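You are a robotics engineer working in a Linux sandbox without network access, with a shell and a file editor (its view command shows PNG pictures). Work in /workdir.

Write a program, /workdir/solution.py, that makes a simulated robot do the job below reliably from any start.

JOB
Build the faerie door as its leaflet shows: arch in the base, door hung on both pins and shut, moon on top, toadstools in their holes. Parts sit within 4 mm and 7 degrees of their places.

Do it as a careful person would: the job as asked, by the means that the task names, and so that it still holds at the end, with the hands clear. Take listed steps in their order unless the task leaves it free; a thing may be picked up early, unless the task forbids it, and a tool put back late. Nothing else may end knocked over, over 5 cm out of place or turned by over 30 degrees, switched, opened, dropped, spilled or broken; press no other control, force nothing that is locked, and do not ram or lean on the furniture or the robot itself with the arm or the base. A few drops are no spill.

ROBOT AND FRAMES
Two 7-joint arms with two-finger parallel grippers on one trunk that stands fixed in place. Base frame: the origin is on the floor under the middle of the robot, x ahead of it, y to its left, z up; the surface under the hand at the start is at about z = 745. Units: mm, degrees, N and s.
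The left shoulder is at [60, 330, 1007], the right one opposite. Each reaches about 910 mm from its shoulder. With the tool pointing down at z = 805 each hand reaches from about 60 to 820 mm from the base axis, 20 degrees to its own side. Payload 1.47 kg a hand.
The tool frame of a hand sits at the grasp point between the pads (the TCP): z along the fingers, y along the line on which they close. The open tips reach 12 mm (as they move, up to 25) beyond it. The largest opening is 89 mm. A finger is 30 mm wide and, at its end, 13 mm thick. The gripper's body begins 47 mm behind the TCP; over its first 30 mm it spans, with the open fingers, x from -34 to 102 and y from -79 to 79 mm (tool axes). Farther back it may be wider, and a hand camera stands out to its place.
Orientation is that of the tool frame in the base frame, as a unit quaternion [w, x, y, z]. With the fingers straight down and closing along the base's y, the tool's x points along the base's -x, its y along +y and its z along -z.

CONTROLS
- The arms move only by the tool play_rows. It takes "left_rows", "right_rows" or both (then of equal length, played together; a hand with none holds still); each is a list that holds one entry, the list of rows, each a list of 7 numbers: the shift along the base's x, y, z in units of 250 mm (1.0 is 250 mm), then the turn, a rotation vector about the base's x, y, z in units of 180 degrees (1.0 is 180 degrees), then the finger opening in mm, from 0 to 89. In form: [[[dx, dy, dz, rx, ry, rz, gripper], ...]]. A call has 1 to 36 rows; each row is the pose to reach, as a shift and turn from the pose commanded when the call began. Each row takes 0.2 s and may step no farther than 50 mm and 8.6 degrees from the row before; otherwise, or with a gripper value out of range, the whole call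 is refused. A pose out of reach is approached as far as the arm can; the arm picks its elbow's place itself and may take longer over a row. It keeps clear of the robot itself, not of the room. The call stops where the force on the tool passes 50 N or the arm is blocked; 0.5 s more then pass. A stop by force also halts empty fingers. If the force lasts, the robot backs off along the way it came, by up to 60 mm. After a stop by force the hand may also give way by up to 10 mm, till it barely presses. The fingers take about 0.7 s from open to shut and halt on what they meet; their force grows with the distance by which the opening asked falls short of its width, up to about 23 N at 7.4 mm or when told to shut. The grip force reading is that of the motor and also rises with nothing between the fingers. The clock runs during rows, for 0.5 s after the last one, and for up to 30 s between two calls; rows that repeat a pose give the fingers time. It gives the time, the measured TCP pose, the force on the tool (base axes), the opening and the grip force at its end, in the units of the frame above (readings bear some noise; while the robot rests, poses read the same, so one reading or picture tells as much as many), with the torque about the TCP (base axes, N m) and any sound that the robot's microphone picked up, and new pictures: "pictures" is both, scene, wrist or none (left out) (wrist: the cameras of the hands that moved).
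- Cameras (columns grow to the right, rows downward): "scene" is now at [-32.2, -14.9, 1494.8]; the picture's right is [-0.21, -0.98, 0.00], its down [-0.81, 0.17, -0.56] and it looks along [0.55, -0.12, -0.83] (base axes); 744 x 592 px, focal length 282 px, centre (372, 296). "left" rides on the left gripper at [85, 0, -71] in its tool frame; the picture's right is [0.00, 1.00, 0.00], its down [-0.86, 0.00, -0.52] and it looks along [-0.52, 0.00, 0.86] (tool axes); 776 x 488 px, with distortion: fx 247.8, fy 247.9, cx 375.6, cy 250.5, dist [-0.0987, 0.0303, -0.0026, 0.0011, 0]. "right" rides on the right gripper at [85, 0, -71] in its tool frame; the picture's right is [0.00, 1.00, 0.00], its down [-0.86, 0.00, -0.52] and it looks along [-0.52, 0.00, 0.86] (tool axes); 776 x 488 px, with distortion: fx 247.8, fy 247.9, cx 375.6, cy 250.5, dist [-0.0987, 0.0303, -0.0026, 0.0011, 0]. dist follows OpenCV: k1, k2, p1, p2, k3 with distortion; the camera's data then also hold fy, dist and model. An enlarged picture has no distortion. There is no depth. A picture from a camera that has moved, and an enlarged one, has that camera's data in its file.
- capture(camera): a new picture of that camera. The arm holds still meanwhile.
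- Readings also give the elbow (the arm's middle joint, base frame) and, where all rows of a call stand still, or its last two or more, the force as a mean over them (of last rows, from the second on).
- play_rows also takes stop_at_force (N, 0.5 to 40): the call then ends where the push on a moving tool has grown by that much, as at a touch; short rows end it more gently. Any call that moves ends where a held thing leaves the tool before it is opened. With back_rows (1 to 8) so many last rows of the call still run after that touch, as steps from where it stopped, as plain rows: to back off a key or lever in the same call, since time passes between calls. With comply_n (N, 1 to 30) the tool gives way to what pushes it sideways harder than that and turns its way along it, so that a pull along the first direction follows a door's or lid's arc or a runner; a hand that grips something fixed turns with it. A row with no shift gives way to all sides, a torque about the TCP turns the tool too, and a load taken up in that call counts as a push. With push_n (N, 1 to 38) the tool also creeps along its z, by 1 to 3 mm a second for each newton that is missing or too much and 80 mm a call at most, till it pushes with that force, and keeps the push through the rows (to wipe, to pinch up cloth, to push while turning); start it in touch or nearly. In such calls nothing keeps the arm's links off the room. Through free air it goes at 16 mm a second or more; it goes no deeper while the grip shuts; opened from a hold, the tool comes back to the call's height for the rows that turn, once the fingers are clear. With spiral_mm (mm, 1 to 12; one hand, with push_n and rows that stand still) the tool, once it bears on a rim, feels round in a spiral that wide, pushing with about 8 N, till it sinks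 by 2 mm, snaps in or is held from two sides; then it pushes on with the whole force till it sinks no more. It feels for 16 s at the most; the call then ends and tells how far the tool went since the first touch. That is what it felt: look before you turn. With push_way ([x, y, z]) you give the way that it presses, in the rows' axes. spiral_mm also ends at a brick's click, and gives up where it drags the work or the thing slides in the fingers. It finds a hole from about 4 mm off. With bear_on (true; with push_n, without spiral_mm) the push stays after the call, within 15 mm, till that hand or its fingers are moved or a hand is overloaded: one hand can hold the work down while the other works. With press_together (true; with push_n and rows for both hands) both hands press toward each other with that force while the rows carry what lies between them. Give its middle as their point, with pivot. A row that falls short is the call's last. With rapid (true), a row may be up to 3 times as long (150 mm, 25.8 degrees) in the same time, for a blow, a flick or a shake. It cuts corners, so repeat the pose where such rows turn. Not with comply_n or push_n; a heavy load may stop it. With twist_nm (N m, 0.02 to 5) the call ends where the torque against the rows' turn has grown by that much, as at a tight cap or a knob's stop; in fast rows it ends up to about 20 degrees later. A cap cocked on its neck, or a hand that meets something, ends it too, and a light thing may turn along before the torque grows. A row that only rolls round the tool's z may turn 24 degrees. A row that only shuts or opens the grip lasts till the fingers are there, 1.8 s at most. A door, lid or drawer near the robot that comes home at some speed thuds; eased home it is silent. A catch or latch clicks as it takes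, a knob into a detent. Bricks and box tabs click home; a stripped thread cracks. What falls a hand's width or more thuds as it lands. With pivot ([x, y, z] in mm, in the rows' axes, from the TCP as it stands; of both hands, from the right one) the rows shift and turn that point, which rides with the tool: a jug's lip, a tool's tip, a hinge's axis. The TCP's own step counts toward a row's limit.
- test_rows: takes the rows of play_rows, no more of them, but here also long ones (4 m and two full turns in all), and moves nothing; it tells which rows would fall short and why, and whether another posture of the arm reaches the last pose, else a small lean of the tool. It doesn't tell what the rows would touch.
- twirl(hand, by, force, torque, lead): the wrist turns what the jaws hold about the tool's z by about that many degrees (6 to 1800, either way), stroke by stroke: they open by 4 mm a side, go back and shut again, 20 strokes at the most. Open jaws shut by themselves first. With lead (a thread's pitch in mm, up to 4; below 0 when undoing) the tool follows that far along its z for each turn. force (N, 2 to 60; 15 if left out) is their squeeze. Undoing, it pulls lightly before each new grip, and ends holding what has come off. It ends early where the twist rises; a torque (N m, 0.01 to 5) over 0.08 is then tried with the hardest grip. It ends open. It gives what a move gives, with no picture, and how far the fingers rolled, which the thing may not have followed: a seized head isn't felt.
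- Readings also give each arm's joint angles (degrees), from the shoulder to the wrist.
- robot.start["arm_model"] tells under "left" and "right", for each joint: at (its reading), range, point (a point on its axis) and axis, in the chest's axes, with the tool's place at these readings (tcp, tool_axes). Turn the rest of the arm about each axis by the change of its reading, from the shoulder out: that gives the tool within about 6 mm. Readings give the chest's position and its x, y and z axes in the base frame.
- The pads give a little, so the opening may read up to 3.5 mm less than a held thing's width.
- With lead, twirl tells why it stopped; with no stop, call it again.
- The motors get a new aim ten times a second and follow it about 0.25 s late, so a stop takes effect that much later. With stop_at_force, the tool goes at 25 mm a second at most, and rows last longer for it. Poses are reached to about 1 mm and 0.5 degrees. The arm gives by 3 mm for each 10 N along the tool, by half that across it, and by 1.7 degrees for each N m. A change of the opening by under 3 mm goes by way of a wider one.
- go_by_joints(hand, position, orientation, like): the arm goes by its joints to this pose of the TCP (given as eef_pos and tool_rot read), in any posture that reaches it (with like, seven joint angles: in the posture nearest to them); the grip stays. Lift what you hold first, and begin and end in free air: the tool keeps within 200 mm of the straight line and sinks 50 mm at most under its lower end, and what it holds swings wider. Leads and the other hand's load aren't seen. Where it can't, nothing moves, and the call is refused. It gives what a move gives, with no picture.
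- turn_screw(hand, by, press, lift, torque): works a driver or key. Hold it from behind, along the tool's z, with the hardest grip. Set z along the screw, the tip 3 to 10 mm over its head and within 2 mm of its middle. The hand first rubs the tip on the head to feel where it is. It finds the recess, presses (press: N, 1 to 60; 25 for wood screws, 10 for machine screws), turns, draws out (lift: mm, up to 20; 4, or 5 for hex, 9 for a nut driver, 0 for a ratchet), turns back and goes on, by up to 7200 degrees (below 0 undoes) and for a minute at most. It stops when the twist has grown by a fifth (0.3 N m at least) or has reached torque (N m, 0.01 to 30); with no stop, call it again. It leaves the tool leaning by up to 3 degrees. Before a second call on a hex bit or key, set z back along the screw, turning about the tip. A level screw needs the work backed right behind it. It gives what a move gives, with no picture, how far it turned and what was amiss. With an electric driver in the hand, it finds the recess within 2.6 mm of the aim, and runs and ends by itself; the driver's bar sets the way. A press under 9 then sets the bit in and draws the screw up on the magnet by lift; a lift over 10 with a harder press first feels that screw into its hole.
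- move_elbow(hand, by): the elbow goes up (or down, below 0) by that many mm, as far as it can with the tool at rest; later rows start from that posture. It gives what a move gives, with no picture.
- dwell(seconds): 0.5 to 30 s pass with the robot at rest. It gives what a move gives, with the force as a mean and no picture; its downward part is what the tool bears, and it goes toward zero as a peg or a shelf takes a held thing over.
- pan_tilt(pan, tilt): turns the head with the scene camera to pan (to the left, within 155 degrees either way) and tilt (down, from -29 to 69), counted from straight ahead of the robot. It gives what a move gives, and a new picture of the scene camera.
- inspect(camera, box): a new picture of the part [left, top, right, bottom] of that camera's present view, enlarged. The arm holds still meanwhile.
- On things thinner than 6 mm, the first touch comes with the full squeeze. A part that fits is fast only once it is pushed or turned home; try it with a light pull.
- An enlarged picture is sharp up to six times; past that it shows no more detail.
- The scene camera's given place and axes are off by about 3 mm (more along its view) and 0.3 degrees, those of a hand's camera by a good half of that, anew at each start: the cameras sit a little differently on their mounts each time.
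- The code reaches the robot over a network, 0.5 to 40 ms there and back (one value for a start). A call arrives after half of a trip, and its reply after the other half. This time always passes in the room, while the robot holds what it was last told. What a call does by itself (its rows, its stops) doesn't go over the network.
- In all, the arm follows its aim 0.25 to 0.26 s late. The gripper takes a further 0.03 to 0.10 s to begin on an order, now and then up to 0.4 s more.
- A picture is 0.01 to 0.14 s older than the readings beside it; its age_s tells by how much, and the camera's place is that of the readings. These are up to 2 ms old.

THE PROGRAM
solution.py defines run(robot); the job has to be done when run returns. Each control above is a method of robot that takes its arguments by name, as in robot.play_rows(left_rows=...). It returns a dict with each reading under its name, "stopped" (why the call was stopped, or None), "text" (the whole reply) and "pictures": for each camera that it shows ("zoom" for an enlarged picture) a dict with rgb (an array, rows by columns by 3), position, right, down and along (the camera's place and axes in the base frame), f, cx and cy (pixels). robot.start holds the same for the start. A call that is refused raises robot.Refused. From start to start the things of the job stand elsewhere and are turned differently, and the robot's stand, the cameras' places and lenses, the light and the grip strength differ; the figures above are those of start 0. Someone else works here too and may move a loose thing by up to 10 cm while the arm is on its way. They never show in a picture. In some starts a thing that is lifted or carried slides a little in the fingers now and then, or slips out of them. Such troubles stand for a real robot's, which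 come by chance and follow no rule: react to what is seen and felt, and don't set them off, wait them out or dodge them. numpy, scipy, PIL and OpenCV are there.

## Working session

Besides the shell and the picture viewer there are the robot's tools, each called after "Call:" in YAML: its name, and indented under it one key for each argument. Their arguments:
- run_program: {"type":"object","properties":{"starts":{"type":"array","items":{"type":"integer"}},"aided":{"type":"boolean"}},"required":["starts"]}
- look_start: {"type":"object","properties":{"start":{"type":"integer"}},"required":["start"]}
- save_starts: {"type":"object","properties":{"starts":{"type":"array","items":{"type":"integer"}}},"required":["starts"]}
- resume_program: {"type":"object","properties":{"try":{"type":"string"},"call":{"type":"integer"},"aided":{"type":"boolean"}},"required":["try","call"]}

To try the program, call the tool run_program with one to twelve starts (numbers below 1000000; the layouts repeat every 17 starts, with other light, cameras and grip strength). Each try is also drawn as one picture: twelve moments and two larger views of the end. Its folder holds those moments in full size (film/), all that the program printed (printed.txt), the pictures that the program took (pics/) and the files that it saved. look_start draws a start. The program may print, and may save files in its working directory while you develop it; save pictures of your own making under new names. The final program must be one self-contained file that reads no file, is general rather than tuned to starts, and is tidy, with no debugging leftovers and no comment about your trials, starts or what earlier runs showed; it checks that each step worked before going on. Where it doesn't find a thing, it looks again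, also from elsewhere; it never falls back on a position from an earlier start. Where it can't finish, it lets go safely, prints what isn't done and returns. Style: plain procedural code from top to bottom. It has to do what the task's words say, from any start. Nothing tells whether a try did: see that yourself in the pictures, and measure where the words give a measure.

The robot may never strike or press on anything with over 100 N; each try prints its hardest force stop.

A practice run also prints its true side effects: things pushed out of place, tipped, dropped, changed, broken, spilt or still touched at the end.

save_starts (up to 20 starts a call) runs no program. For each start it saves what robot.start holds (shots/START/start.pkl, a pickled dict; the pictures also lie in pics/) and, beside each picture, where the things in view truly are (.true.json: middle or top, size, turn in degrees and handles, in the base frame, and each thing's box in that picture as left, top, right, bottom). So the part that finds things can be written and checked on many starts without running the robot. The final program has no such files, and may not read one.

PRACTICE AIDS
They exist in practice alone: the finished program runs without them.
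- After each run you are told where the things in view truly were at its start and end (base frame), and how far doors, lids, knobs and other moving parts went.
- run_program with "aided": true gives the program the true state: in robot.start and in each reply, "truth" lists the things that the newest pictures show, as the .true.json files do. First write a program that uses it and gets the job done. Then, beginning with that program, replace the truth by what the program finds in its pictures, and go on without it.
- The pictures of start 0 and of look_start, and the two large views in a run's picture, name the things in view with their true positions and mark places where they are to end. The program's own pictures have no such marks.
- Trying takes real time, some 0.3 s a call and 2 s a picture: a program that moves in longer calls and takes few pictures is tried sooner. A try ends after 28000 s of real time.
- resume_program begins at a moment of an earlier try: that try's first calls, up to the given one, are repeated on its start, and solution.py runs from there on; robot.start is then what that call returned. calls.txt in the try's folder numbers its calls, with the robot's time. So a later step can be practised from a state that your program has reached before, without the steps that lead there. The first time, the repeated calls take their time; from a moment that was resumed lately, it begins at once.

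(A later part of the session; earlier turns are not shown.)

View /tmp/m.png

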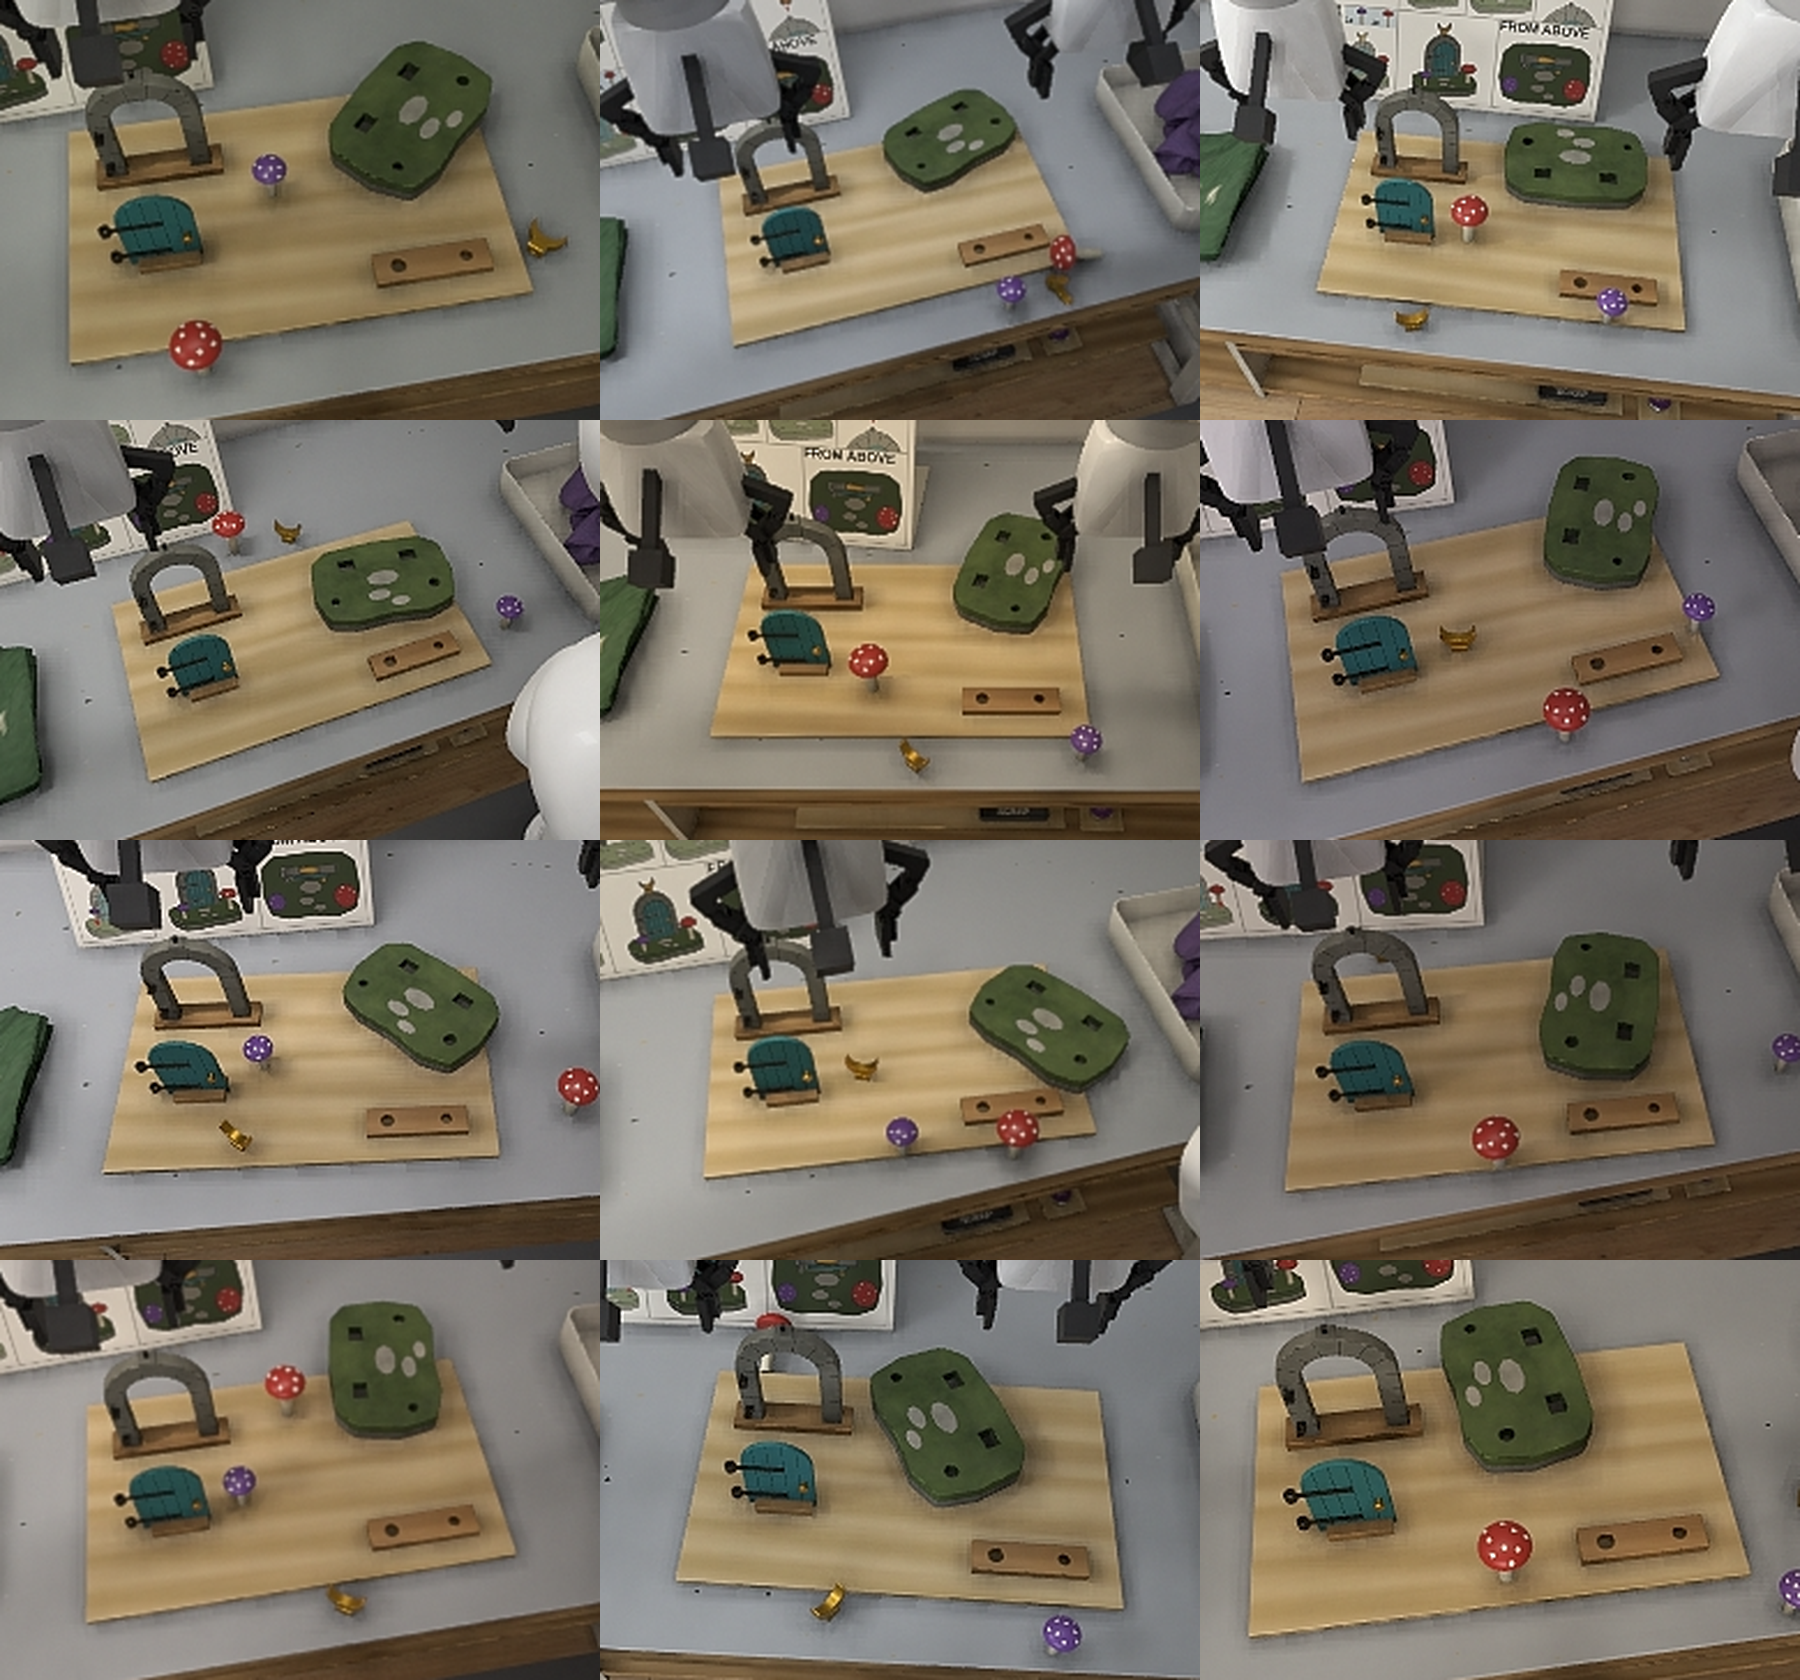

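```bash
mkdir -p /workdir/dev; cd /workdir; cat > dev/lib0.py <<'E'
import numpy as np, cv2, pickle, time
from scipy.spatial.transform import Rotation as Rot
A=np.array
S={}
def quatR(q): return Rot.from_quat([q[1],q[2],q[3],q[0]]).as_matrix()
def Rz(d): return Rot.from_euler('z',d,degrees=True).as_matrix()
def Ry(d): return Rot.from_euler('y',d,degrees=True).as_matrix()
def Rx(d): return Rot.from_euler('x',d,degrees=True).as_matrix()
DOWN=A([[-1.,0,0],[0,1,0],[0,0,-1]])
def init(robot):
    S['r']=robot; S['last']=robot.start
    for h in ('left','right'):
        S[h]=dict(p=A(robot.start[h+'_eef_pos'],float),R=quatR(robot.start[h+'_tool_rot']),g=89.)
def meas(h):
    return A(S['last'][h+'_eef_pos'],float),quatR(S['last'][h+'_tool_rot'])
def move(h,p=None,R=None,g=None,step=40,ang=8,hold=0,**kw):
    s=S[h]
    p=s['p'] if p is None else A(p,float); R=s['R'] if R is None else R; g=s['g'] if g is None else g
    d=p-s['p']; rv=Rot.from_matrix(R@s['R'].T).as_rotvec(degrees=True)
    n=max(1,int(np.ceil(max(np.linalg.norm(d)/step,np.linalg.norm(rv)/ang))))
    if n+hold>36:
        move(h,s['p']+d/2,Rot.from_rotvec(rv/2,degrees=True).as_matrix()@s['R'],g,step,ang,**kw)
        return move(h,p,R,g,step,ang,hold,**kw)
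    rows=[[*(d*k/n/250),*(rv*k/n/180),g] for k in list(range(1,n+1))+[n]*hold]
    rows=[[float(x) for x in r] for r in rows]
    r=S['r'].play_rows(**{h+'_rows':[rows]},**kw)
    S['last']=r
    s.update(p=p,R=R,g=g)
    mp,mR=meas(h)
    e=np.linalg.norm(mp-p); ea=np.degrees(Rot.from_matrix(mR@R.T).magnitude())
    print(h,'to',p.round(1),'err',(mp-p).round(1),round(ea,2),'F',r[h+'_wrist_force'],'w',r[h+'_grip_width'],r['stopped'],r[h+'_joint angles'])
    if r['stopped'] or e>5 or ea>3:
        print(r['text']); s.update(p=mp,R=mR)
    return r
CAMP=A([85,0,-71.]); CAMA=A([-0.517,0,0.856])
def lookpose(target,az,el,dist):
    """camera looks at target along heading az, el degrees below level; tool x on the upper/back side"""
    R=Rz(az)@Ry(-(90-el)+31.1)@DOWN
    a=R@CAMA
    return A(target,float)-a*dist-R@CAMP,R
E
cat > dev/e1.py <<'E'
def run(robot):
    import os
    print(os.getcwd(),os.listdir('.'),os.path.exists('/workdir/dev'))
    init(robot)
    T={t['name']:t for t in robot.start['truth']}
    print(T)
    out={}
    def snap(name,h,box=None):
        r=robot.inspect(camera=h,box=box) if box else robot.capture(camera=h)
        k=list(r['pictures'])[0]
        out[name]=r['pictures'][k]; out[name]['tcp']=meas(h) if h!='scene' else None
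        print(name,k,{a:(b.shape if a=='rgb' else b) for a,b in out[name].items()})
        if 'truth' in r: print([ (t['name'],t.get('centre')) for t in r['truth']])
    move('right',[400,-380,1080])
    move('left',*lookpose([730,190,880],0,35,330))
    snap('leaf','left')
    snap('leaf1','left',[200,110,380,260])
    snap('leaf2','left',[370,110,550,260])
    snap('leaf3','left',[200,240,380,390])
    snap('leaf4','left',[370,240,550,390])
    move('left',*lookpose([490,109,850],0,45,220))
    snap('arch','left')
    snap('arch1','left',[270,150,480,370])
    move('left',*lookpose([490,109,850],-50,45,220))
    snap('arch2','left')
    snap('arch3','left',[270,150,480,370])
    move('left',*lookpose([382,118,820],-30,50,220))
    snap('door','left')
    snap('door1','left',[290,170,460,340])
    move('left',[350,330,1080],DOWN)
    move('right',*lookpose([437,-92,782],0,88,220))
    snap('base','right')
    snap('base1','right',[240,130,520,370])
    move('right',*lookpose([247,-91,763],0,88,160))
    snap('moon','right')
    snap('moon1','right',[320,200,430,300])
    pickle.dump(out,open('out.pkl','wb'))
E
cat dev/lib0.py dev/e1.py > solution.py
```

```text
(no output)
```

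Call:
run_program:
  starts: [1]
  aided: true

```text
start 1: the program ran to its end; ended at 18 s after 23 calls; force stops 0; side effects: none; picture: runs/002_start1/film.png
truly, at the start (base frame, mm): mossy base middle [437.0, -92.0, 768.0], turned -81.0 degrees; stone arch middle [490.0, 109.0, 835.0], turned -90.0 degrees; teal faerie door middle [382.0, 118.0, 810.0], turned -90.0 degrees; gold moon topper middle [247.0, -91.0, 763.0], turned 95.0 degrees; red toadstool middle [327.0, 129.0, 792.0], turned -171.0 degrees; purple toadstool middle [434.0, -266.0, 774.0], turned -134.0 degrees; faerie door project board middle [426.0, -20.0, 755.0], turned -90.0 degrees; purple t-shirt middle [431.0, -488.0, 783.0]; laundry tray middle [427.0, -480.0, 772.0], turned -90.0 degrees; folded green t-shirt middle [407.0, 455.0, 776.0], turned -89.0 degrees
truly, at the end (base frame, mm): mossy base middle [437.0, -92.0, 768.0], turned -81.0 degrees; stone arch middle [490.0, 109.0, 835.0], turned -90.0 degrees; teal faerie door middle [382.0, 118.0, 810.0], turned -90.0 degrees; gold moon topper middle [247.0, -91.0, 763.0], turned 95.0 degrees; red toadstool middle [327.0, 129.0, 792.0], turned -171.0 degrees; purple toadstool middle [434.0, -266.0, 774.0], turned -134.0 degrees; faerie door project board middle [426.0, -20.0, 755.0], turned -90.0 degrees; folded green t-shirt middle [407.0, 455.0, 776.0], turned -89.0 degrees; folded green t-shirt middle [417.0, 459.0, 755.0], turned -91.0 degrees; laundry tray middle [427.0, -480.0, 772.0], turned -90.0 degrees; purple t-shirt middle [431.0, -488.0, 783.0]
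, -91.0, 763.0]), ('red toadstool', [327.0, 129.0, 792.0]), ('purple toadstool', [434.0, -266.0, 774.0]), ('faerie door project board', [426.0, -20.0, 755.0]), ('folded green t-shirt', [407.0, 455.0, 776.0]), ('folded green t-shirt', [417.0, 459.0, 755.0]), ('purple t-shirt', [431.0, -488.0, 783.0]), ('laundry tray', [427.0, -480.0, 772.0]), ('door leaflet', [727.0, 261.0, 878.0])]
right to [281.1 -91.  819.5] err [ 0.2  0.4 -1.2] 0.24 F [-0.5, 0.1, -0.4] w 88.6 None [61.5, 6.3, -25.1, 137.0, 21.7, 63.6, -158.1]
moon right {'position': array([241. , -89.7, 921.7]), 'right': array([ 0.0015,  1.    , -0.0011]), 'down': array([ 0.9994, -0.0015,  0.0328]), 'along': array([ 0.0328, -0.0012, -0.9994]), 'f': 247.8, 'cx': 375.6, 'cy': 250.5, 'fy': 247.9, 'dist': array([-0.0987,  0.0303, -0.0026,  0.0011,  0.    ]), 'model': 'radial', 'age_s': 0.12, 'rgb': (488, 776, 3), 'tcp': (array([281.3, -90.6, 818.3]), array([[-0.87305154,  0.00386994, -0.48761259],
       [ 0.00386994,  0.999992  ,  0.00100746],
       [ 0.48761259, -0.00100746, -0.87305953]]))}
[('mossy base', [437.0, -92.0, 768.0]), ('stone arch', [490.0, 109.0, 835.0]), ('teal faerie door', [382.0, 118.0, 810.0]), ('gold moon topper', [247.0, -91.0, 763.0]), ('red toadstool', [327.0, 129.0, 792.0]), ('purple toadstool', [434.0, -266.0, 774.0]), ('faerie door project board', [426.0, -20.0, 755.0]), ('folded green t-shirt', [407.0, 455.0, 776.0]), ('folded green t-shirt', [417.0, 459.0, 755.0]), ('laundry tray', [427.0, -480.0, 772.0]), ('purple t-shirt', [431.0, -488.0, 783.0])]
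moon1 zoom {'position': array([241. , -89.8, 921.7]), 'right': array([ 0.0015,  1.    , -0.001 ]), 'down': array([ 0.9994, -0.0015,  0.0329]), 'along': array([ 0.0329, -0.0011, -0.9994]), 'f': 1197.2, 'cx': 391.1, 'cy': 245.7, 'age_s': 0.103, 'rgb': (487, 776, 3), 'tcp': (array([281.3, -90.6, 818.3]), array([[-0.87305154,  0.00386994, -0.48761259],
       [ 0.00386994,  0.999992  ,  0.00100746],
       [ 0.48761259, -0.00100746, -0.87305953]]))}
[('mossy base', [437.0, -92.0, 768.0]), ('stone arch', [490.0, 109.0, 835.0]), ('teal faerie door', [382.0, 118.0, 810.0]), ('gold moon topper', [247.0, -91.0, 763.0]), ('red toadstool', [327.0, 129.0, 792.0]), ('purple toadstool', [434.0, -266.0, 774.0]), ('faerie door project board', [426.0, -20.0, 755.0]), ('folded green t-shirt', [407.0, 455.0, 776.0]), ('folded green t-shirt', [417.0, 459.0, 755.0]), ('laundry tray', [427.0, -480.0, 772.0]), ('purple t-shirt', [431.0, -488.0, 783.0])]
```

```bash
cd /workdir; ls -R runs/002_start1; head -c 1200 runs/002_start1/printed.txt; grep -E "^(left|right) to" runs/002_start1/printed.txt; cat runs/002_start1/calls.txt | cut -c1-150
```

```text
runs/002_start1:
calls.txt
film
film.png
out.pkl
pics
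printed.txt
solution.py

runs/002_start1/film:
00_0s.png
01_0s.png
02_5s.png
03_5s.png
04_5s.png
05_10s.png
06_10s.png
07_16s.png
08_16s.png
09_16s.png
10_18s.png
11_18s.png

runs/002_start1/pics:
000_left.json
000_left.png
000_right.json
000_right.png
000_scene.json
000_scene.png
004_left.json
004_left.png
005_zoom.json
005_zoom.png
006_zoom.json
006_zoom.png
007_zoom.json
007_zoom.png
008_zoom.json
008_zoom.png
010_left.json
010_left.png
011_zoom.json
011_zoom.png
013_left.json
013_left.png
014_zoom.json
014_zoom.png
017_left.json
017_left.png
018_zoom.json
018_zoom.png
022_right.json
022_right.png
023_zoom.json
023_zoom.png
025_right.json
025_right.png
026_zoom.json
026_zoom.png
/workdir/runs/002_start1 ['.link', 'solution.py', 'printed.txt', 'pics'] True
{'mossy base': {'name': 'mossy base', 'centre': [437.0, -92.0, 768.0], 'size': [201.0, 135.0, 28.0], 'yaw': -81.0, 'tilt': 0, 'foot_top_z': [754.0, 782.0]}, 'stone arch': {'name': 'stone arch', 'centre': [490.0, 109.0, 835.0], 'size': [112.0, 29.0, 162.0], 'yaw': -90.0, 'tilt': 0, 'foot_top_z': [754.0, 916.0]}, 'teal faerie door': {'name': 'teal faerie door', 'centre': [382.0, 118.0, 810.0], 'size': [90.0, 16.0, 113.0], 'yaw': -90.0, 'tilt': 0, 'foot_top_z': [754.0, 867.0]}, 'gold moon topper': {'name': 'gold moon topper', 'centre': [247.0, -91.0, 763.0], 'size': [40.0, 14.0, 36.0], 'yaw': 95.0, 'tilt': 0, 'foot_top_z': [745.0, 781.0]}, 'red toadstool': {'name': 'red toadstool', 'centre': [327.0, 129.0, 792.0], 'size': [48.0, 48.0, 76.0], 'yaw': -171.0, 'tilt': 0, 'foot_top_z': [754.0, 830.0]}, 'purple toadstool': {'name': 'purple toadstool', 'centre': [434.0, -266.0, 774.0], 'size': [36.0, 36.0, 58.0], 'yaw': -134.0, 'tilt': 0, 'foot_top_z': [745.0, 803.0]}, 'faerie door project board': {'name': 'faerie door project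 board', 'centre': [426.0, -20.0, 755.0], 'size': [460.0, 280.0, 21.0], 'yaw': -90.0, 'tilright to [ 400. -380. 1080.] err [ 0.7  1.  -0.2] 0.0 F [-0.2, -0.2, 0.7] w 88.6 None [40.7, -34.2, -35.4, 122.5, -19.1, 86.7, -168.6]
left to [ 566.1  190.  1038.7] err [0.2 0.2 0.4] 0.27 F [0.3, -0.2, 0.5] w 89.0 None [54.4, -8.6, -35.0, 120.5, -17.7, 45.3, -151.1]
left to [433.9 109.  957. ] err [ 0.2  0.8 -0.2] 0.42 F [-0.8, 0.1, 0.0] w 89.0 None [57.9, -15.2, -23.1, 136.8, -19.4, 47.0, -132.9]
left to [454. 152. 957.] err [ 0.  -0.4 -0.4] 0.14 F [-0.6, -0.5, -0.8] w 89.0 None [97.5, -42.8, -66.6, 135.1, -42.4, 56.8, -175.4]
left to [341.7 141.3 931.5] err [-0.3  1.7  0.6] 0.21 F [0.1, 0.1, 0.4] w 89.0 None [87.2, -46.4, -48.3, 151.0, -41.4, 61.0, -143.0]
left to [ 350.  330. 1080.] err [-0.8  0.8 -0.6] 0.43 F [-0.5, 0.7, 0.1] w 89.0 None [67.6, -56.5, -38.5, 128.4, -31.6, 99.3, -142.1]
right to [468.9 -92.  898.5] err [0.2 0.3 0.5] 0.24 F [0.6, 0.2, -0.3] w 88.6 None [49.5, 29.6, -31.7, 92.2, 23.5, 91.5, -167.9]
right to [281.1 -91.  819.5] err [ 0.2  0.4 -1.2] 0.24 F [-0.5, 0.1, -0.4] w 88.6 None [61.5, 6.3, -25.1, 137.0, 21.7, 63.6, -158.1]
1 3.3 s play_rows
2 5.0 s play_rows
3 5.1 s capture
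4 5.2 s inspect
5 5.2 s inspect
6 5.3 s inspect
7 5.3 s inspect
8 6.9 s play_rows
9 6.9 s capture
10 7.0 s inspect
11 9.1 s play_rows
12 9.1 s capture
13 9.2 s inspect
14 10.3 s play_rows
15 10.4 s capture
16 10.4 s inspect
17 12.4 s play_rows
18 15.5 s play_rows
19 15.5 s capture
20 15.6 s inspect
21 18.1 s play_rows
22 18.1 s capture
23 18.2 s inspect
```

```bash
cd /workdir; cat > dev/mont.py <<'E'
import sys
from PIL import Image, ImageDraw
def mont(files,out,cols=2,w=None):
    ims=[Image.open(f).convert('RGB') for f in files]
    if w: ims=[i.resize((w,int(i.height*w/i.width)),Image.LANCZOS) for i in ims]
    W=max(i.width for i in ims);H=max(i.height for i in ims)
    M=Image.new('RGB',(W*cols,H*((len(ims)+cols-1)//cols)))
    for k,i in enumerate(ims):
        ImageDraw.Draw(i).text((3,3),files[k].split('/')[-1],fill=(255,255,0))
        M.paste(i,(W*(k%cols),H*(k//cols)))
    M.save(out)
if __name__=='__main__':
    mont(sys.argv[4:],sys.argv[1],int(sys.argv[2]),int(sys.argv[3]))
E
cd runs/002_start1/pics; python3 /workdir/dev/mont.py /tmp/a.png 2 0 005_zoom.png 006_zoom.png 007_zoom.png 008_zoom.png;  python3 /workdir/dev/mont.py /tmp/b.png 2 0 011_zoom.png 014_zoom.png 018_zoom.png 023_zoom.png 026_zoom.png 013_left.png
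```

```text
(no output)
```

View /tmp/a.png

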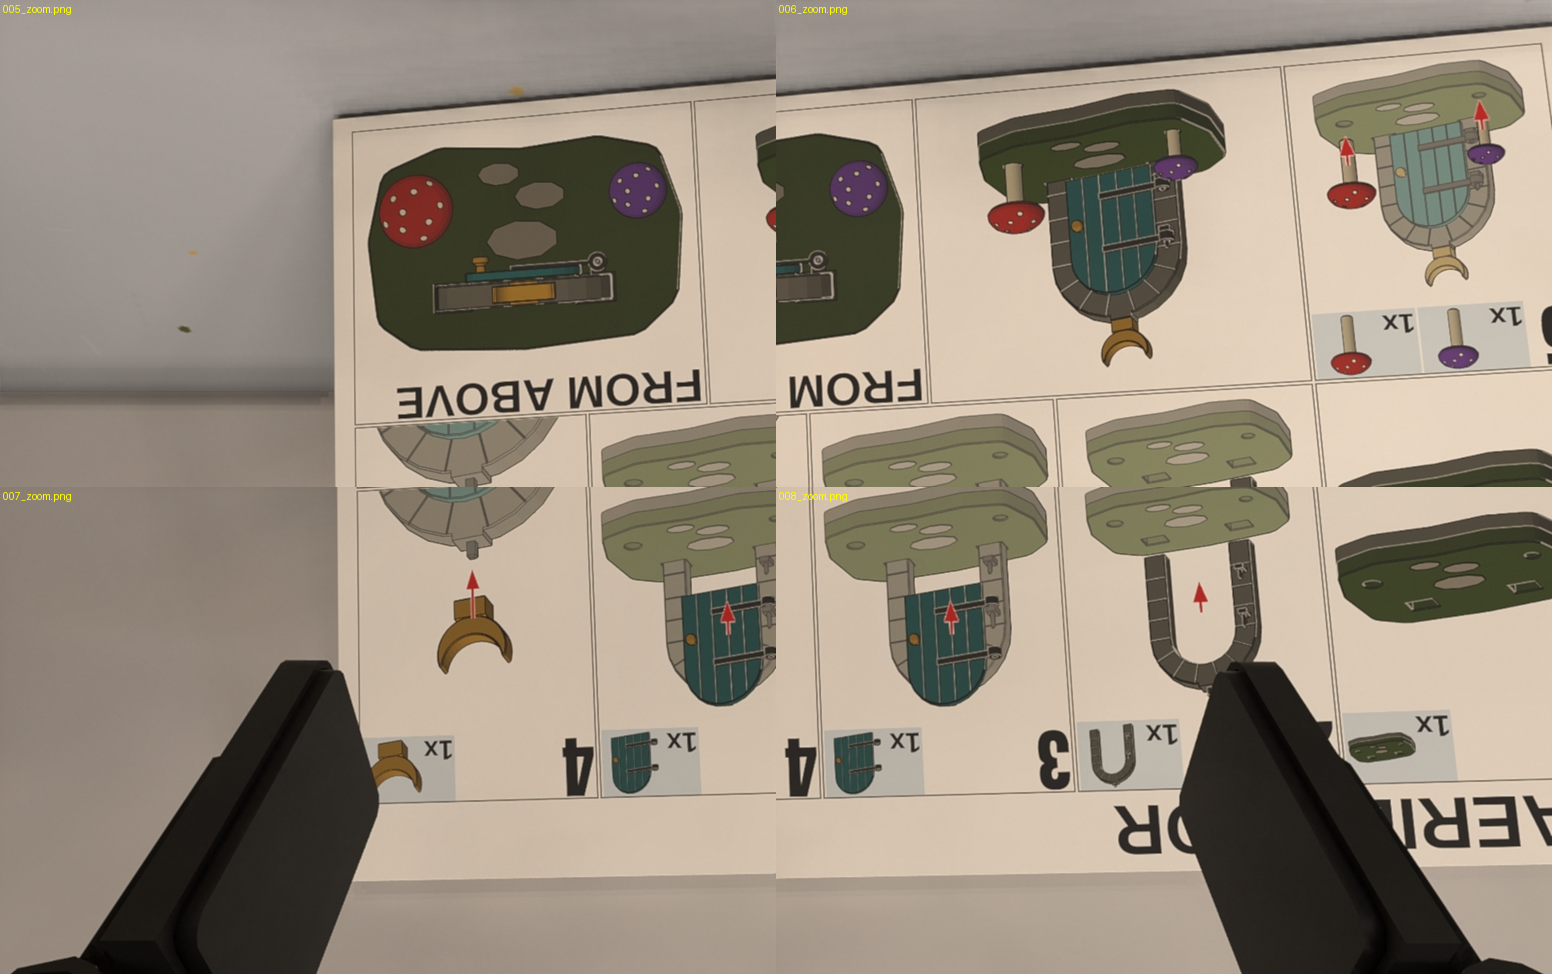

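View /tmp/b.png

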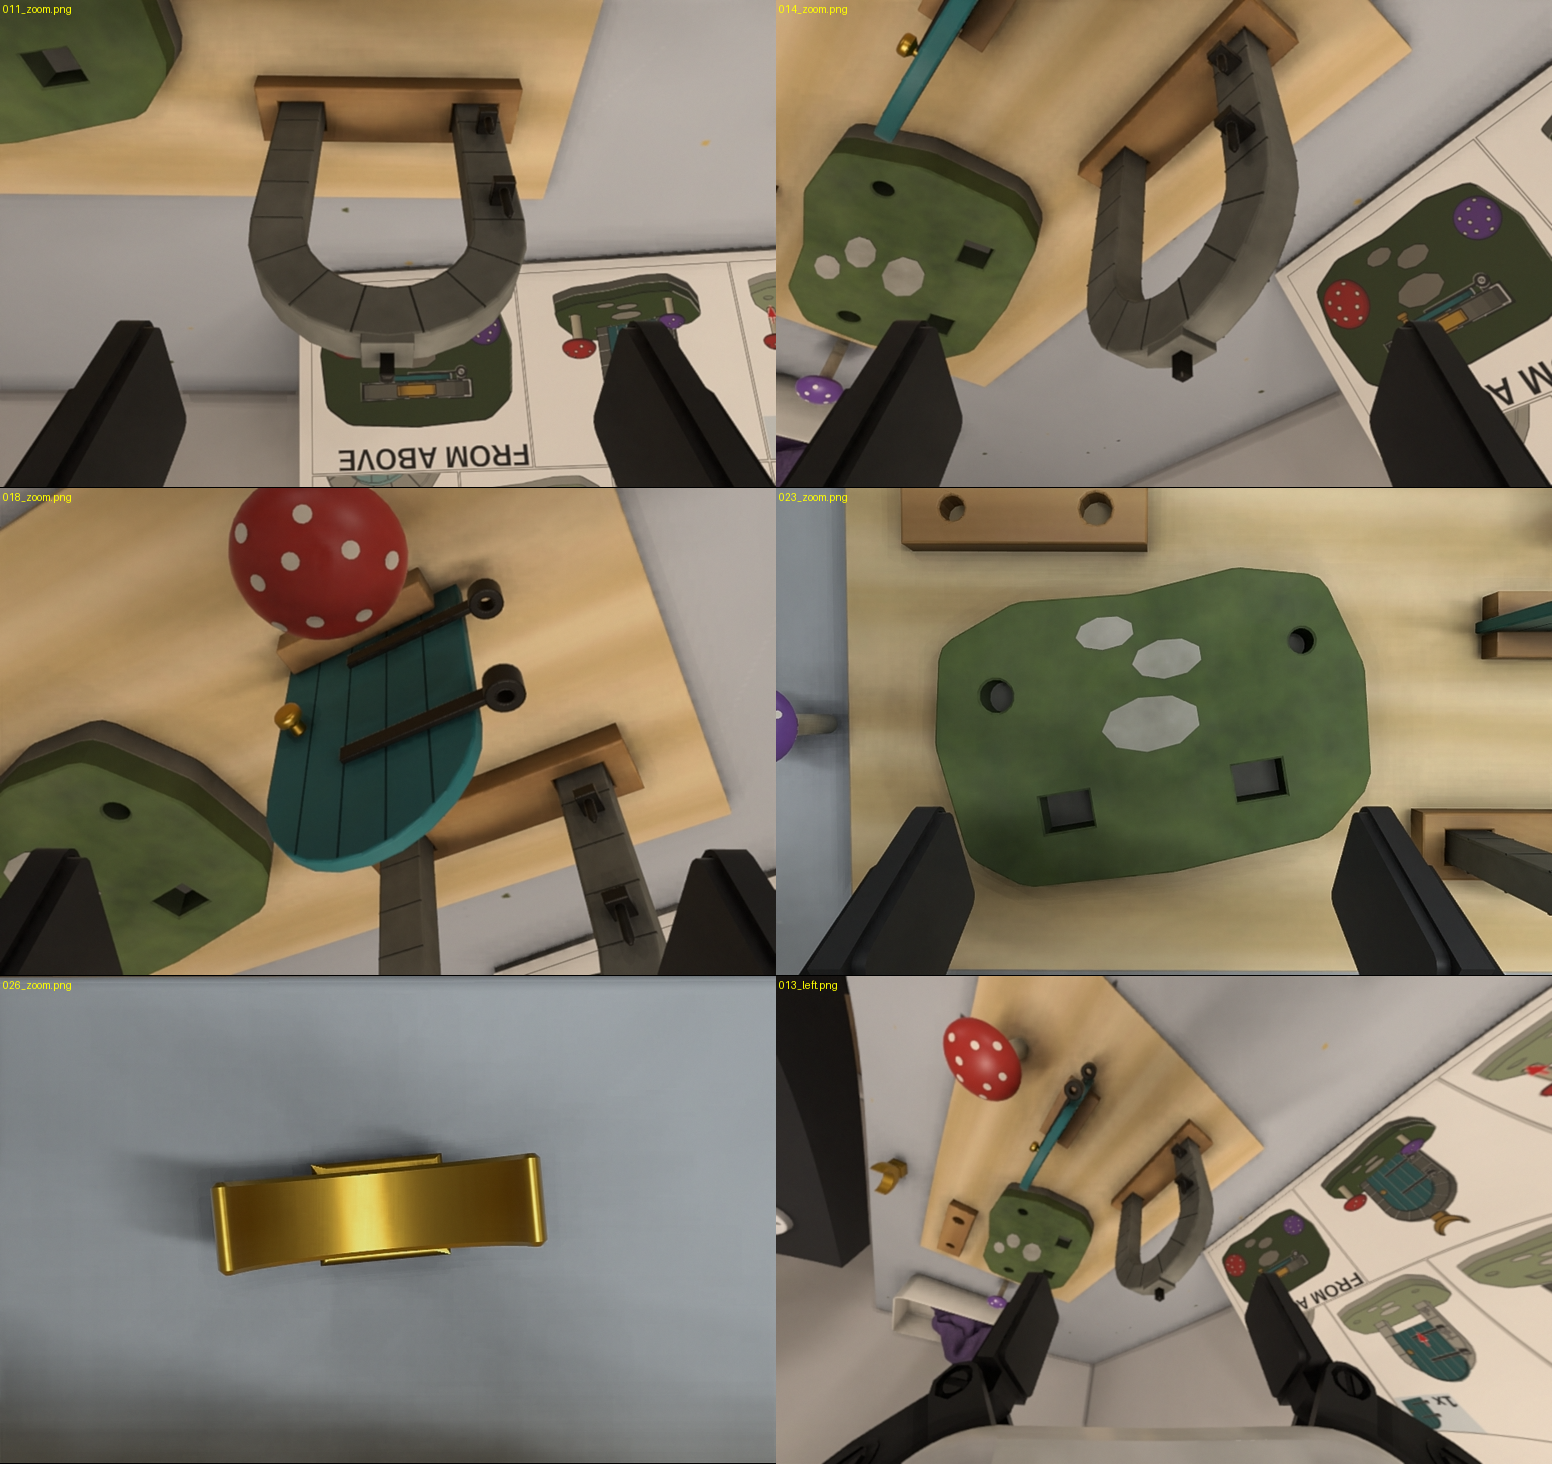

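```bash
cd /workdir; cat >> dev/lib0.py <<'E'
OUT={}
def snap(name,h,box=None):
    robot=S['r']
    r=robot.inspect(camera=h,box=[int(b) for b in box]) if box is not None else robot.capture(camera=h)
    k=list(r['pictures'])[0]
    OUT[name]=dict(r['pictures'][k]); OUT[name].update(L=meas('left'),R=meas('right'),wl=S['last']['left_grip_width'],wr=S['last']['right_grip_width'],hand=h,truth=r.get('truth'))
    return r
def dump(): pickle.dump(OUT,open('out.pkl','wb'))
def zoom_at(name,h,P,half):
    p,R=meas(h); c=p+R@CAMP; d=R.T@(A(P,float)-c)
    x,y,z=d[1],d@A([-0.856,0,-0.517]),d@CAMA
    x/=z;y/=z;r2=x*x+y*y;k=1-0.0987*r2+0.03*r2*r2
    u,v=375.6+247.8*x*k,250.5+247.8*y*k; hh=half/z*247.8
    return snap(name,h,[u-hh*1.59,v-hh,u+hh*1.59,v+hh])
E
cat > dev/e2.py <<'E'
def run(robot):
    init(robot)
    move('right',[400,-330,1060])
    move('right',*lookpose([420,60,950],90,8,270))
    for w in (89,70,50,30,15,0):
        move('left',[420,60,950],Rz(-90)@DOWN,g=w,hold=4)
        zoom_at(f'fing{w}','right',[420,60,985],85)
    move('left',[420,60,950],Rz(0)@DOWN,g=15,hold=4)
    zoom_at(f'fingside','right',[420,60,985],85)
    # arch
    def show(name,z,targets,yaws):
        move('left',[420,60,z],step=30)
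        for y in yaws:
            move('left',None,Rz(y)@DOWN,hold=2)
            for i,(dz,half) in enumerate(targets):
                zoom_at(f'{name}_{y}_{i}','right',[420,60,z+dz],half)
        snap(name+'_own','left')
    move('left',[495,109,980],Rz(-90)@DOWN,g=50)
    move('left',[495,109,905],step=20)
    move('left',g=0,hold=2)
    move('left',[495,109,1030],step=15)
    show('arch',1020,[(-70,100),(-110,48),(-30,48)],[-90,-45,0,45,90])
    move('left',[495,109,1000],Rz(-90)@DOWN)
    move('left',[495,109,930],step=20)
    move('left',[495,109,905],step=5,stop_at_force=4)
    move('left',g=50,hold=2)
    move('left',[495,109,980])
    move('left',[385,112,950],g=45)
    move('left',[385,112,867],step=20)
    move('left',g=0,hold=2)
    move('left',[385,112,1000],step=15)
    show('door',1000,[(-55,75)],[-90,-45,0,45,90])
    dump()
E
cat dev/lib0.py dev/e2.py > solution.py
```

```text
(no output)
```

Call:
run_program:
  starts: [1]
  aided: true

```text
start 1: the program ran to its end; ended at 65 s after 63 calls; force stops 0; side effects: none; picture: runs/003_start1/film.png
truly, at the start (base frame, mm): mossy base middle [437.0, -92.0, 768.0], turned -81.0 degrees; stone arch middle [490.0, 109.0, 835.0], turned -90.0 degrees; teal faerie door middle [382.0, 118.0, 810.0], turned -90.0 degrees; gold moon topper middle [247.0, -91.0, 763.0], turned 95.0 degrees; red toadstool middle [327.0, 129.0, 792.0], turned -171.0 degrees; purple toadstool middle [434.0, -266.0, 774.0], turned -134.0 degrees; faerie door project board middle [426.0, -20.0, 755.0], turned -90.0 degrees; purple t-shirt middle [431.0, -488.0, 783.0]; laundry tray middle [427.0, -480.0, 772.0], turned -90.0 degrees; folded green t-shirt middle [407.0, 455.0, 776.0], turned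 -89.0 degrees
truly, at the end (base frame, mm): mossy base middle [435.0, -92.0, 768.0], turned -80.0 degrees; stone arch middle [486.0, 110.0, 835.0], turned -90.0 degrees; teal faerie door middle [414.0, 62.0, 810.0], turned -73.0 degrees; gold moon topper middle [247.0, -91.0, 763.0], turned 95.0 degrees; red toadstool middle [322.0, 128.0, 792.0], turned -170.0 degrees; purple toadstool middle [434.0, -266.0, 774.0], turned -134.0 degrees; faerie door project board middle [423.0, -21.0, 755.0], turned -90.0 degrees; purple t-shirt middle [431.0, -488.0, 783.0]; laundry tray middle [427.0, -480.0, 772.0], turned -90.0 degrees; door leaflet middle [727.0, 261.0, 878.0], turned -85.0 degrees
-88.1, 131.2, -175.6]
left to [385. 112. 950.] err [-0.8  1.2 -0.1] 0.11 F [0.1, -0.6, -1.8] w 44.8 None [144.6, -98.8, -54.8, 126.1, -75.1, 123.6, -160.5]
left to [385. 112. 867.] err [-0.6  0.1 -0.3] 0.16 F [0.5, 1.5, -0.3] w 44.8 None [135.2, -98.2, -69.4, 133.7, -81.2, 110.9, -163.8]
left to [385. 112. 867.] err [-0.1  0.  -0.2] 1.15 F [2.1, 0.7, -0.1] w 14.4 None [135.1, -98.3, -69.4, 134.0, -81.6, 110.9, -164.9]
left to [ 385.  112. 1000.] err [-1.1  0.5  0.5] 0.16 F [0.7, -0.3, -1.1] w 5.9 None [142.2, -85.9, -53.9, 120.5, -65.5, 118.3, -162.7]
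left to [ 420.   60. 1000.] err [-1.2  0.7  0.2] 0.16 F [0.7, -0.1, -0.7] w 3.3 None [151.1, -81.8, -58.9, 109.7, -69.8, 116.0, -165.1]
left to [ 420.   60. 1000.] err [-1.8 -1.1 -0.5] 7.89 F [0.2, -0.9, -0.1] w 0.0 stopped in row 3 (left hand): the held thing left the tool; the commanded pose is now the measured one [152.7, -83.7, -57.8, 109.5, -71.4, 118.1, -173.5]
clock: 56.4
left_eef_pos: [418.2, 58.9, 999.5]
left_tool_rot: [-0.004, 0.657, 0.754, 0.003]
left_wrist_force: [0.2, -0.9, -0.1]
left_moment: [0.06, -0.05, -0.01]
left_grip_width: 0.0
left_gripper_force: 17.6
left_joint angles: [152.7, -83.7, -57.8, 109.5, -71.4, 118.1, -173.5]
left_elbow: [336.4, 420.2, 1065.2]
right_eef_pos: [409.5, -235.6, 1038.5]
right_tool_rot: [0.138, -0.291, 0.937, 0.138]
right_wrist_force: [0.8, -0.5, 0.1]
right_moment: [0.03, 0.03, 0.02]
right_grip_width: 88.6
right_gripper_force: 0.1
right_joint angles: [70.0, -56.9, -47.6, 139.8, -29.7, 66.0, -175.1]
right_elbow: [20.3, -554.0, 1199.1]
left joints allow a turn about the tool's z of: [0.0, -360.0]
the right forearm leant on something, up to 28 N
chest position: [0.0, 0.6, 1007.0]
chest axes: [[1.0, -0.0005, -0.0001], [0.0005, 1.0, -0.0007], [0.0001, 0.0007, 1.0]]
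head pan, tilt: [-9.5, 59.4]
hardest press of base, trunk or arm so far: 52 N
stops so far: 2
stopped in row 3 (left hand): the held thing left the tool; the commanded pose is now the measured one
left to [418.2  58.9 999.5] err [0.2 0.9 0.9] 0.55 F [0.2, -0.1, 1.1] w 0.0 None [149.8, -80.4, -59.8, 110.3, -68.9, 113.8, -137.2]
left to [418.2  58.9 999.5] err [0.6 1.4 1.5] 0.38 F [-0.2, 0.3, -0.7] w 0.0 None [146.7, -74.9, -62.7, 110.9, -65.2, 108.7, -94.6]
left to [418.2  58.9 999.5] err [0.4 1.2 1.2] 0.57 F [-0.3, -0.4, 0.2] w 0.0 None [143.9, -69.0, -65.6, 111.3, -61.2, 103.6, -51.4]
left to [418.2  58.9 999.5] err [0.7 1.4 1.2] 0.58 F [0.3, 0.3, 0.2] w 0.0 None [141.0, -62.5, -68.3, 111.6, -56.5, 98.3, -9.7]
```

```bash
cd /workdir; cut -c1-220 runs/003_start1/printed.txt | head -70
```

```text
right to [ 400. -330. 1060.] err [-0.3  0.3 -0.2] 0.26 F [-0.2, 1.1, -0.4] w 88.6 None [42.7, -33.6, -32.1, 126.9, -17.1, 82.7, -162.7]
right to [ 420.   -98.7 1008.6] err [ -10.2 -136.    29.3] 59.64 F [0.3, -0.2, -0.7] w 88.6 stopped in row 7 (right hand): the arm was blocked; the commanded pose is now the measured one [70.0, -57.0, -47.6, 139.9, -29.8
clock: 4.0
left_eef_pos: [367.1, 137.8, 1081.9]
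left_tool_rot: [0.0, 0.0, 1.0, 0.0]
left_wrist_force: [0.2, -0.2, 0.4]
left_moment: [-0.01, 0.0, 0.01]
left_grip_width: 89.0
left_gripper_force: 0.0
left_joint angles: [61.3, -24.8, -22.8, 119.9, -9.4, 83.3, -138.5]
left_elbow: [43.2, 407.9, 1291.7]
right_eef_pos: [409.8, -234.7, 1037.9]
right_tool_rot: [0.138, -0.291, 0.937, 0.138]
right_wrist_force: [0.3, -0.2, -0.7]
right_moment: [0.0, -0.01, 0.02]
right_grip_width: 88.6
right_gripper_force: 0.1
right_joint angles: [70.0, -57.0, -47.6, 139.9, -29.8, 66.0, -175.0]
right_elbow: [16.7, -553.3, 1194.3]
right joints allow a turn about the tool's z of: [360.0, -30.0]
the right forearm leant on something, up to 38 N
chest position: [0.1, 0.8, 1007.0]
chest axes: [[1.0, 0.0001, -0.0002], [-0.0001, 1.0, -0.0007], [0.0002, 0.0007, 1.0]]
head pan, tilt: [-9.5, 59.4]
hardest press of base, trunk or arm so far: 38 N
stops so far: 1
stopped in row 7 (right hand): the arm was blocked; the commanded pose is now the measured one
left to [420.  60. 950.] err [-29.6  46.3  75.2] 52.55 F [0.6, 1.1, -0.5] w 89.0 stopped in row 7 (right hand): the arm was blocked (forearm on something outside); the commanded pose is now the measured one [69.7, -18.0,
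clock: 5.8
left_eef_pos: [390.4, 106.3, 1025.2]
left_tool_rot: [-0.002, 0.321, 0.947, 0.002]
left_wrist_force: [0.6, 1.1, -0.5]
left_moment: [-0.08, 0.05, 0.0]
left_grip_width: 89.0
left_gripper_force: 0.1
left_joint angles: [69.7, -18.0, -31.1, 122.7, -9.7, 73.4, -174.7]
left_elbow: [66.0, 383.6, 1300.1]
right_eef_pos: [409.8, -235.4, 1037.7]
right_tool_rot: [0.137, -0.292, 0.937, 0.138]
right_wrist_force: [0.8, -1.0, -0.8]
right_moment: [0.02, 0.08, 0.01]
right_grip_width: 88.6
right_gripper_force: 0.1
right_joint angles: [70.0, -56.8, -47.6, 139.8, -29.7, 66.1, -175.1]
right_elbow: [19.5, -556.5, 1197.2]
left joints allow a turn about the tool's z of: [0.0, -360.0]
the right forearm leant on something, up to 55 N
chest position: [0.2, 0.5, 1007.0]
chest axes: [[1.0, -0.0003, -0.0002], [0.0003, 1.0, -0.0004], [0.0002, 0.0004, 1.0]]
head pan, tilt: [-9.5, 59.4]
hardest press of base, trunk or arm so far: 52 N
stops so far: 2
stopped in row 7 (right hand): the arm was blocked (forearm on something outside); the commanded pose is now the measured one
left to [420.  60. 950.] err [-2.5  2.3  7.1] 3.24 F [-0.1, 0.1, -0.3] w 70.1 None [159.6, -102.9, -50.4, 114.8, -85.5, 131.0, -175.2]
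clock: 8.7
left_eef_pos: [417.5, 62.3, 957.1]
left_tool_rot: [0.0, 0.687, 0.727, -0.001]
left_wrist_force: [-0.1, 0.1, -0.3]
left_moment: [0.01, 0.0, 0.0]
left_grip_width: 70.1
left_gripper_force: 0.1
left_joint angles: [159.6, -102.9, -50.4, 114.8, -85.5, 131.0, -175.2]
left_elbow: [349.6, 392.7, 973.8]
left hand out of reach, approached as far as the arm can: row 7 (row 7: joint 7 at its end (1 is at the shoulder); short by 6.0 mm and 3.0 degrees)
right_eef_pos: [409.6, -234.9, 1038.3]
right_tool_rot: [0.137, -0.292, 0.937, 0.138]
right_wrist_force: [-0.5, -0.4, -0.1]
right_moment: [0.0, 0.06, -0.03]
right_grip_width: 88.6
right_gripper_force: 0.1
```

View /workdir/runs/003_start1/film.png

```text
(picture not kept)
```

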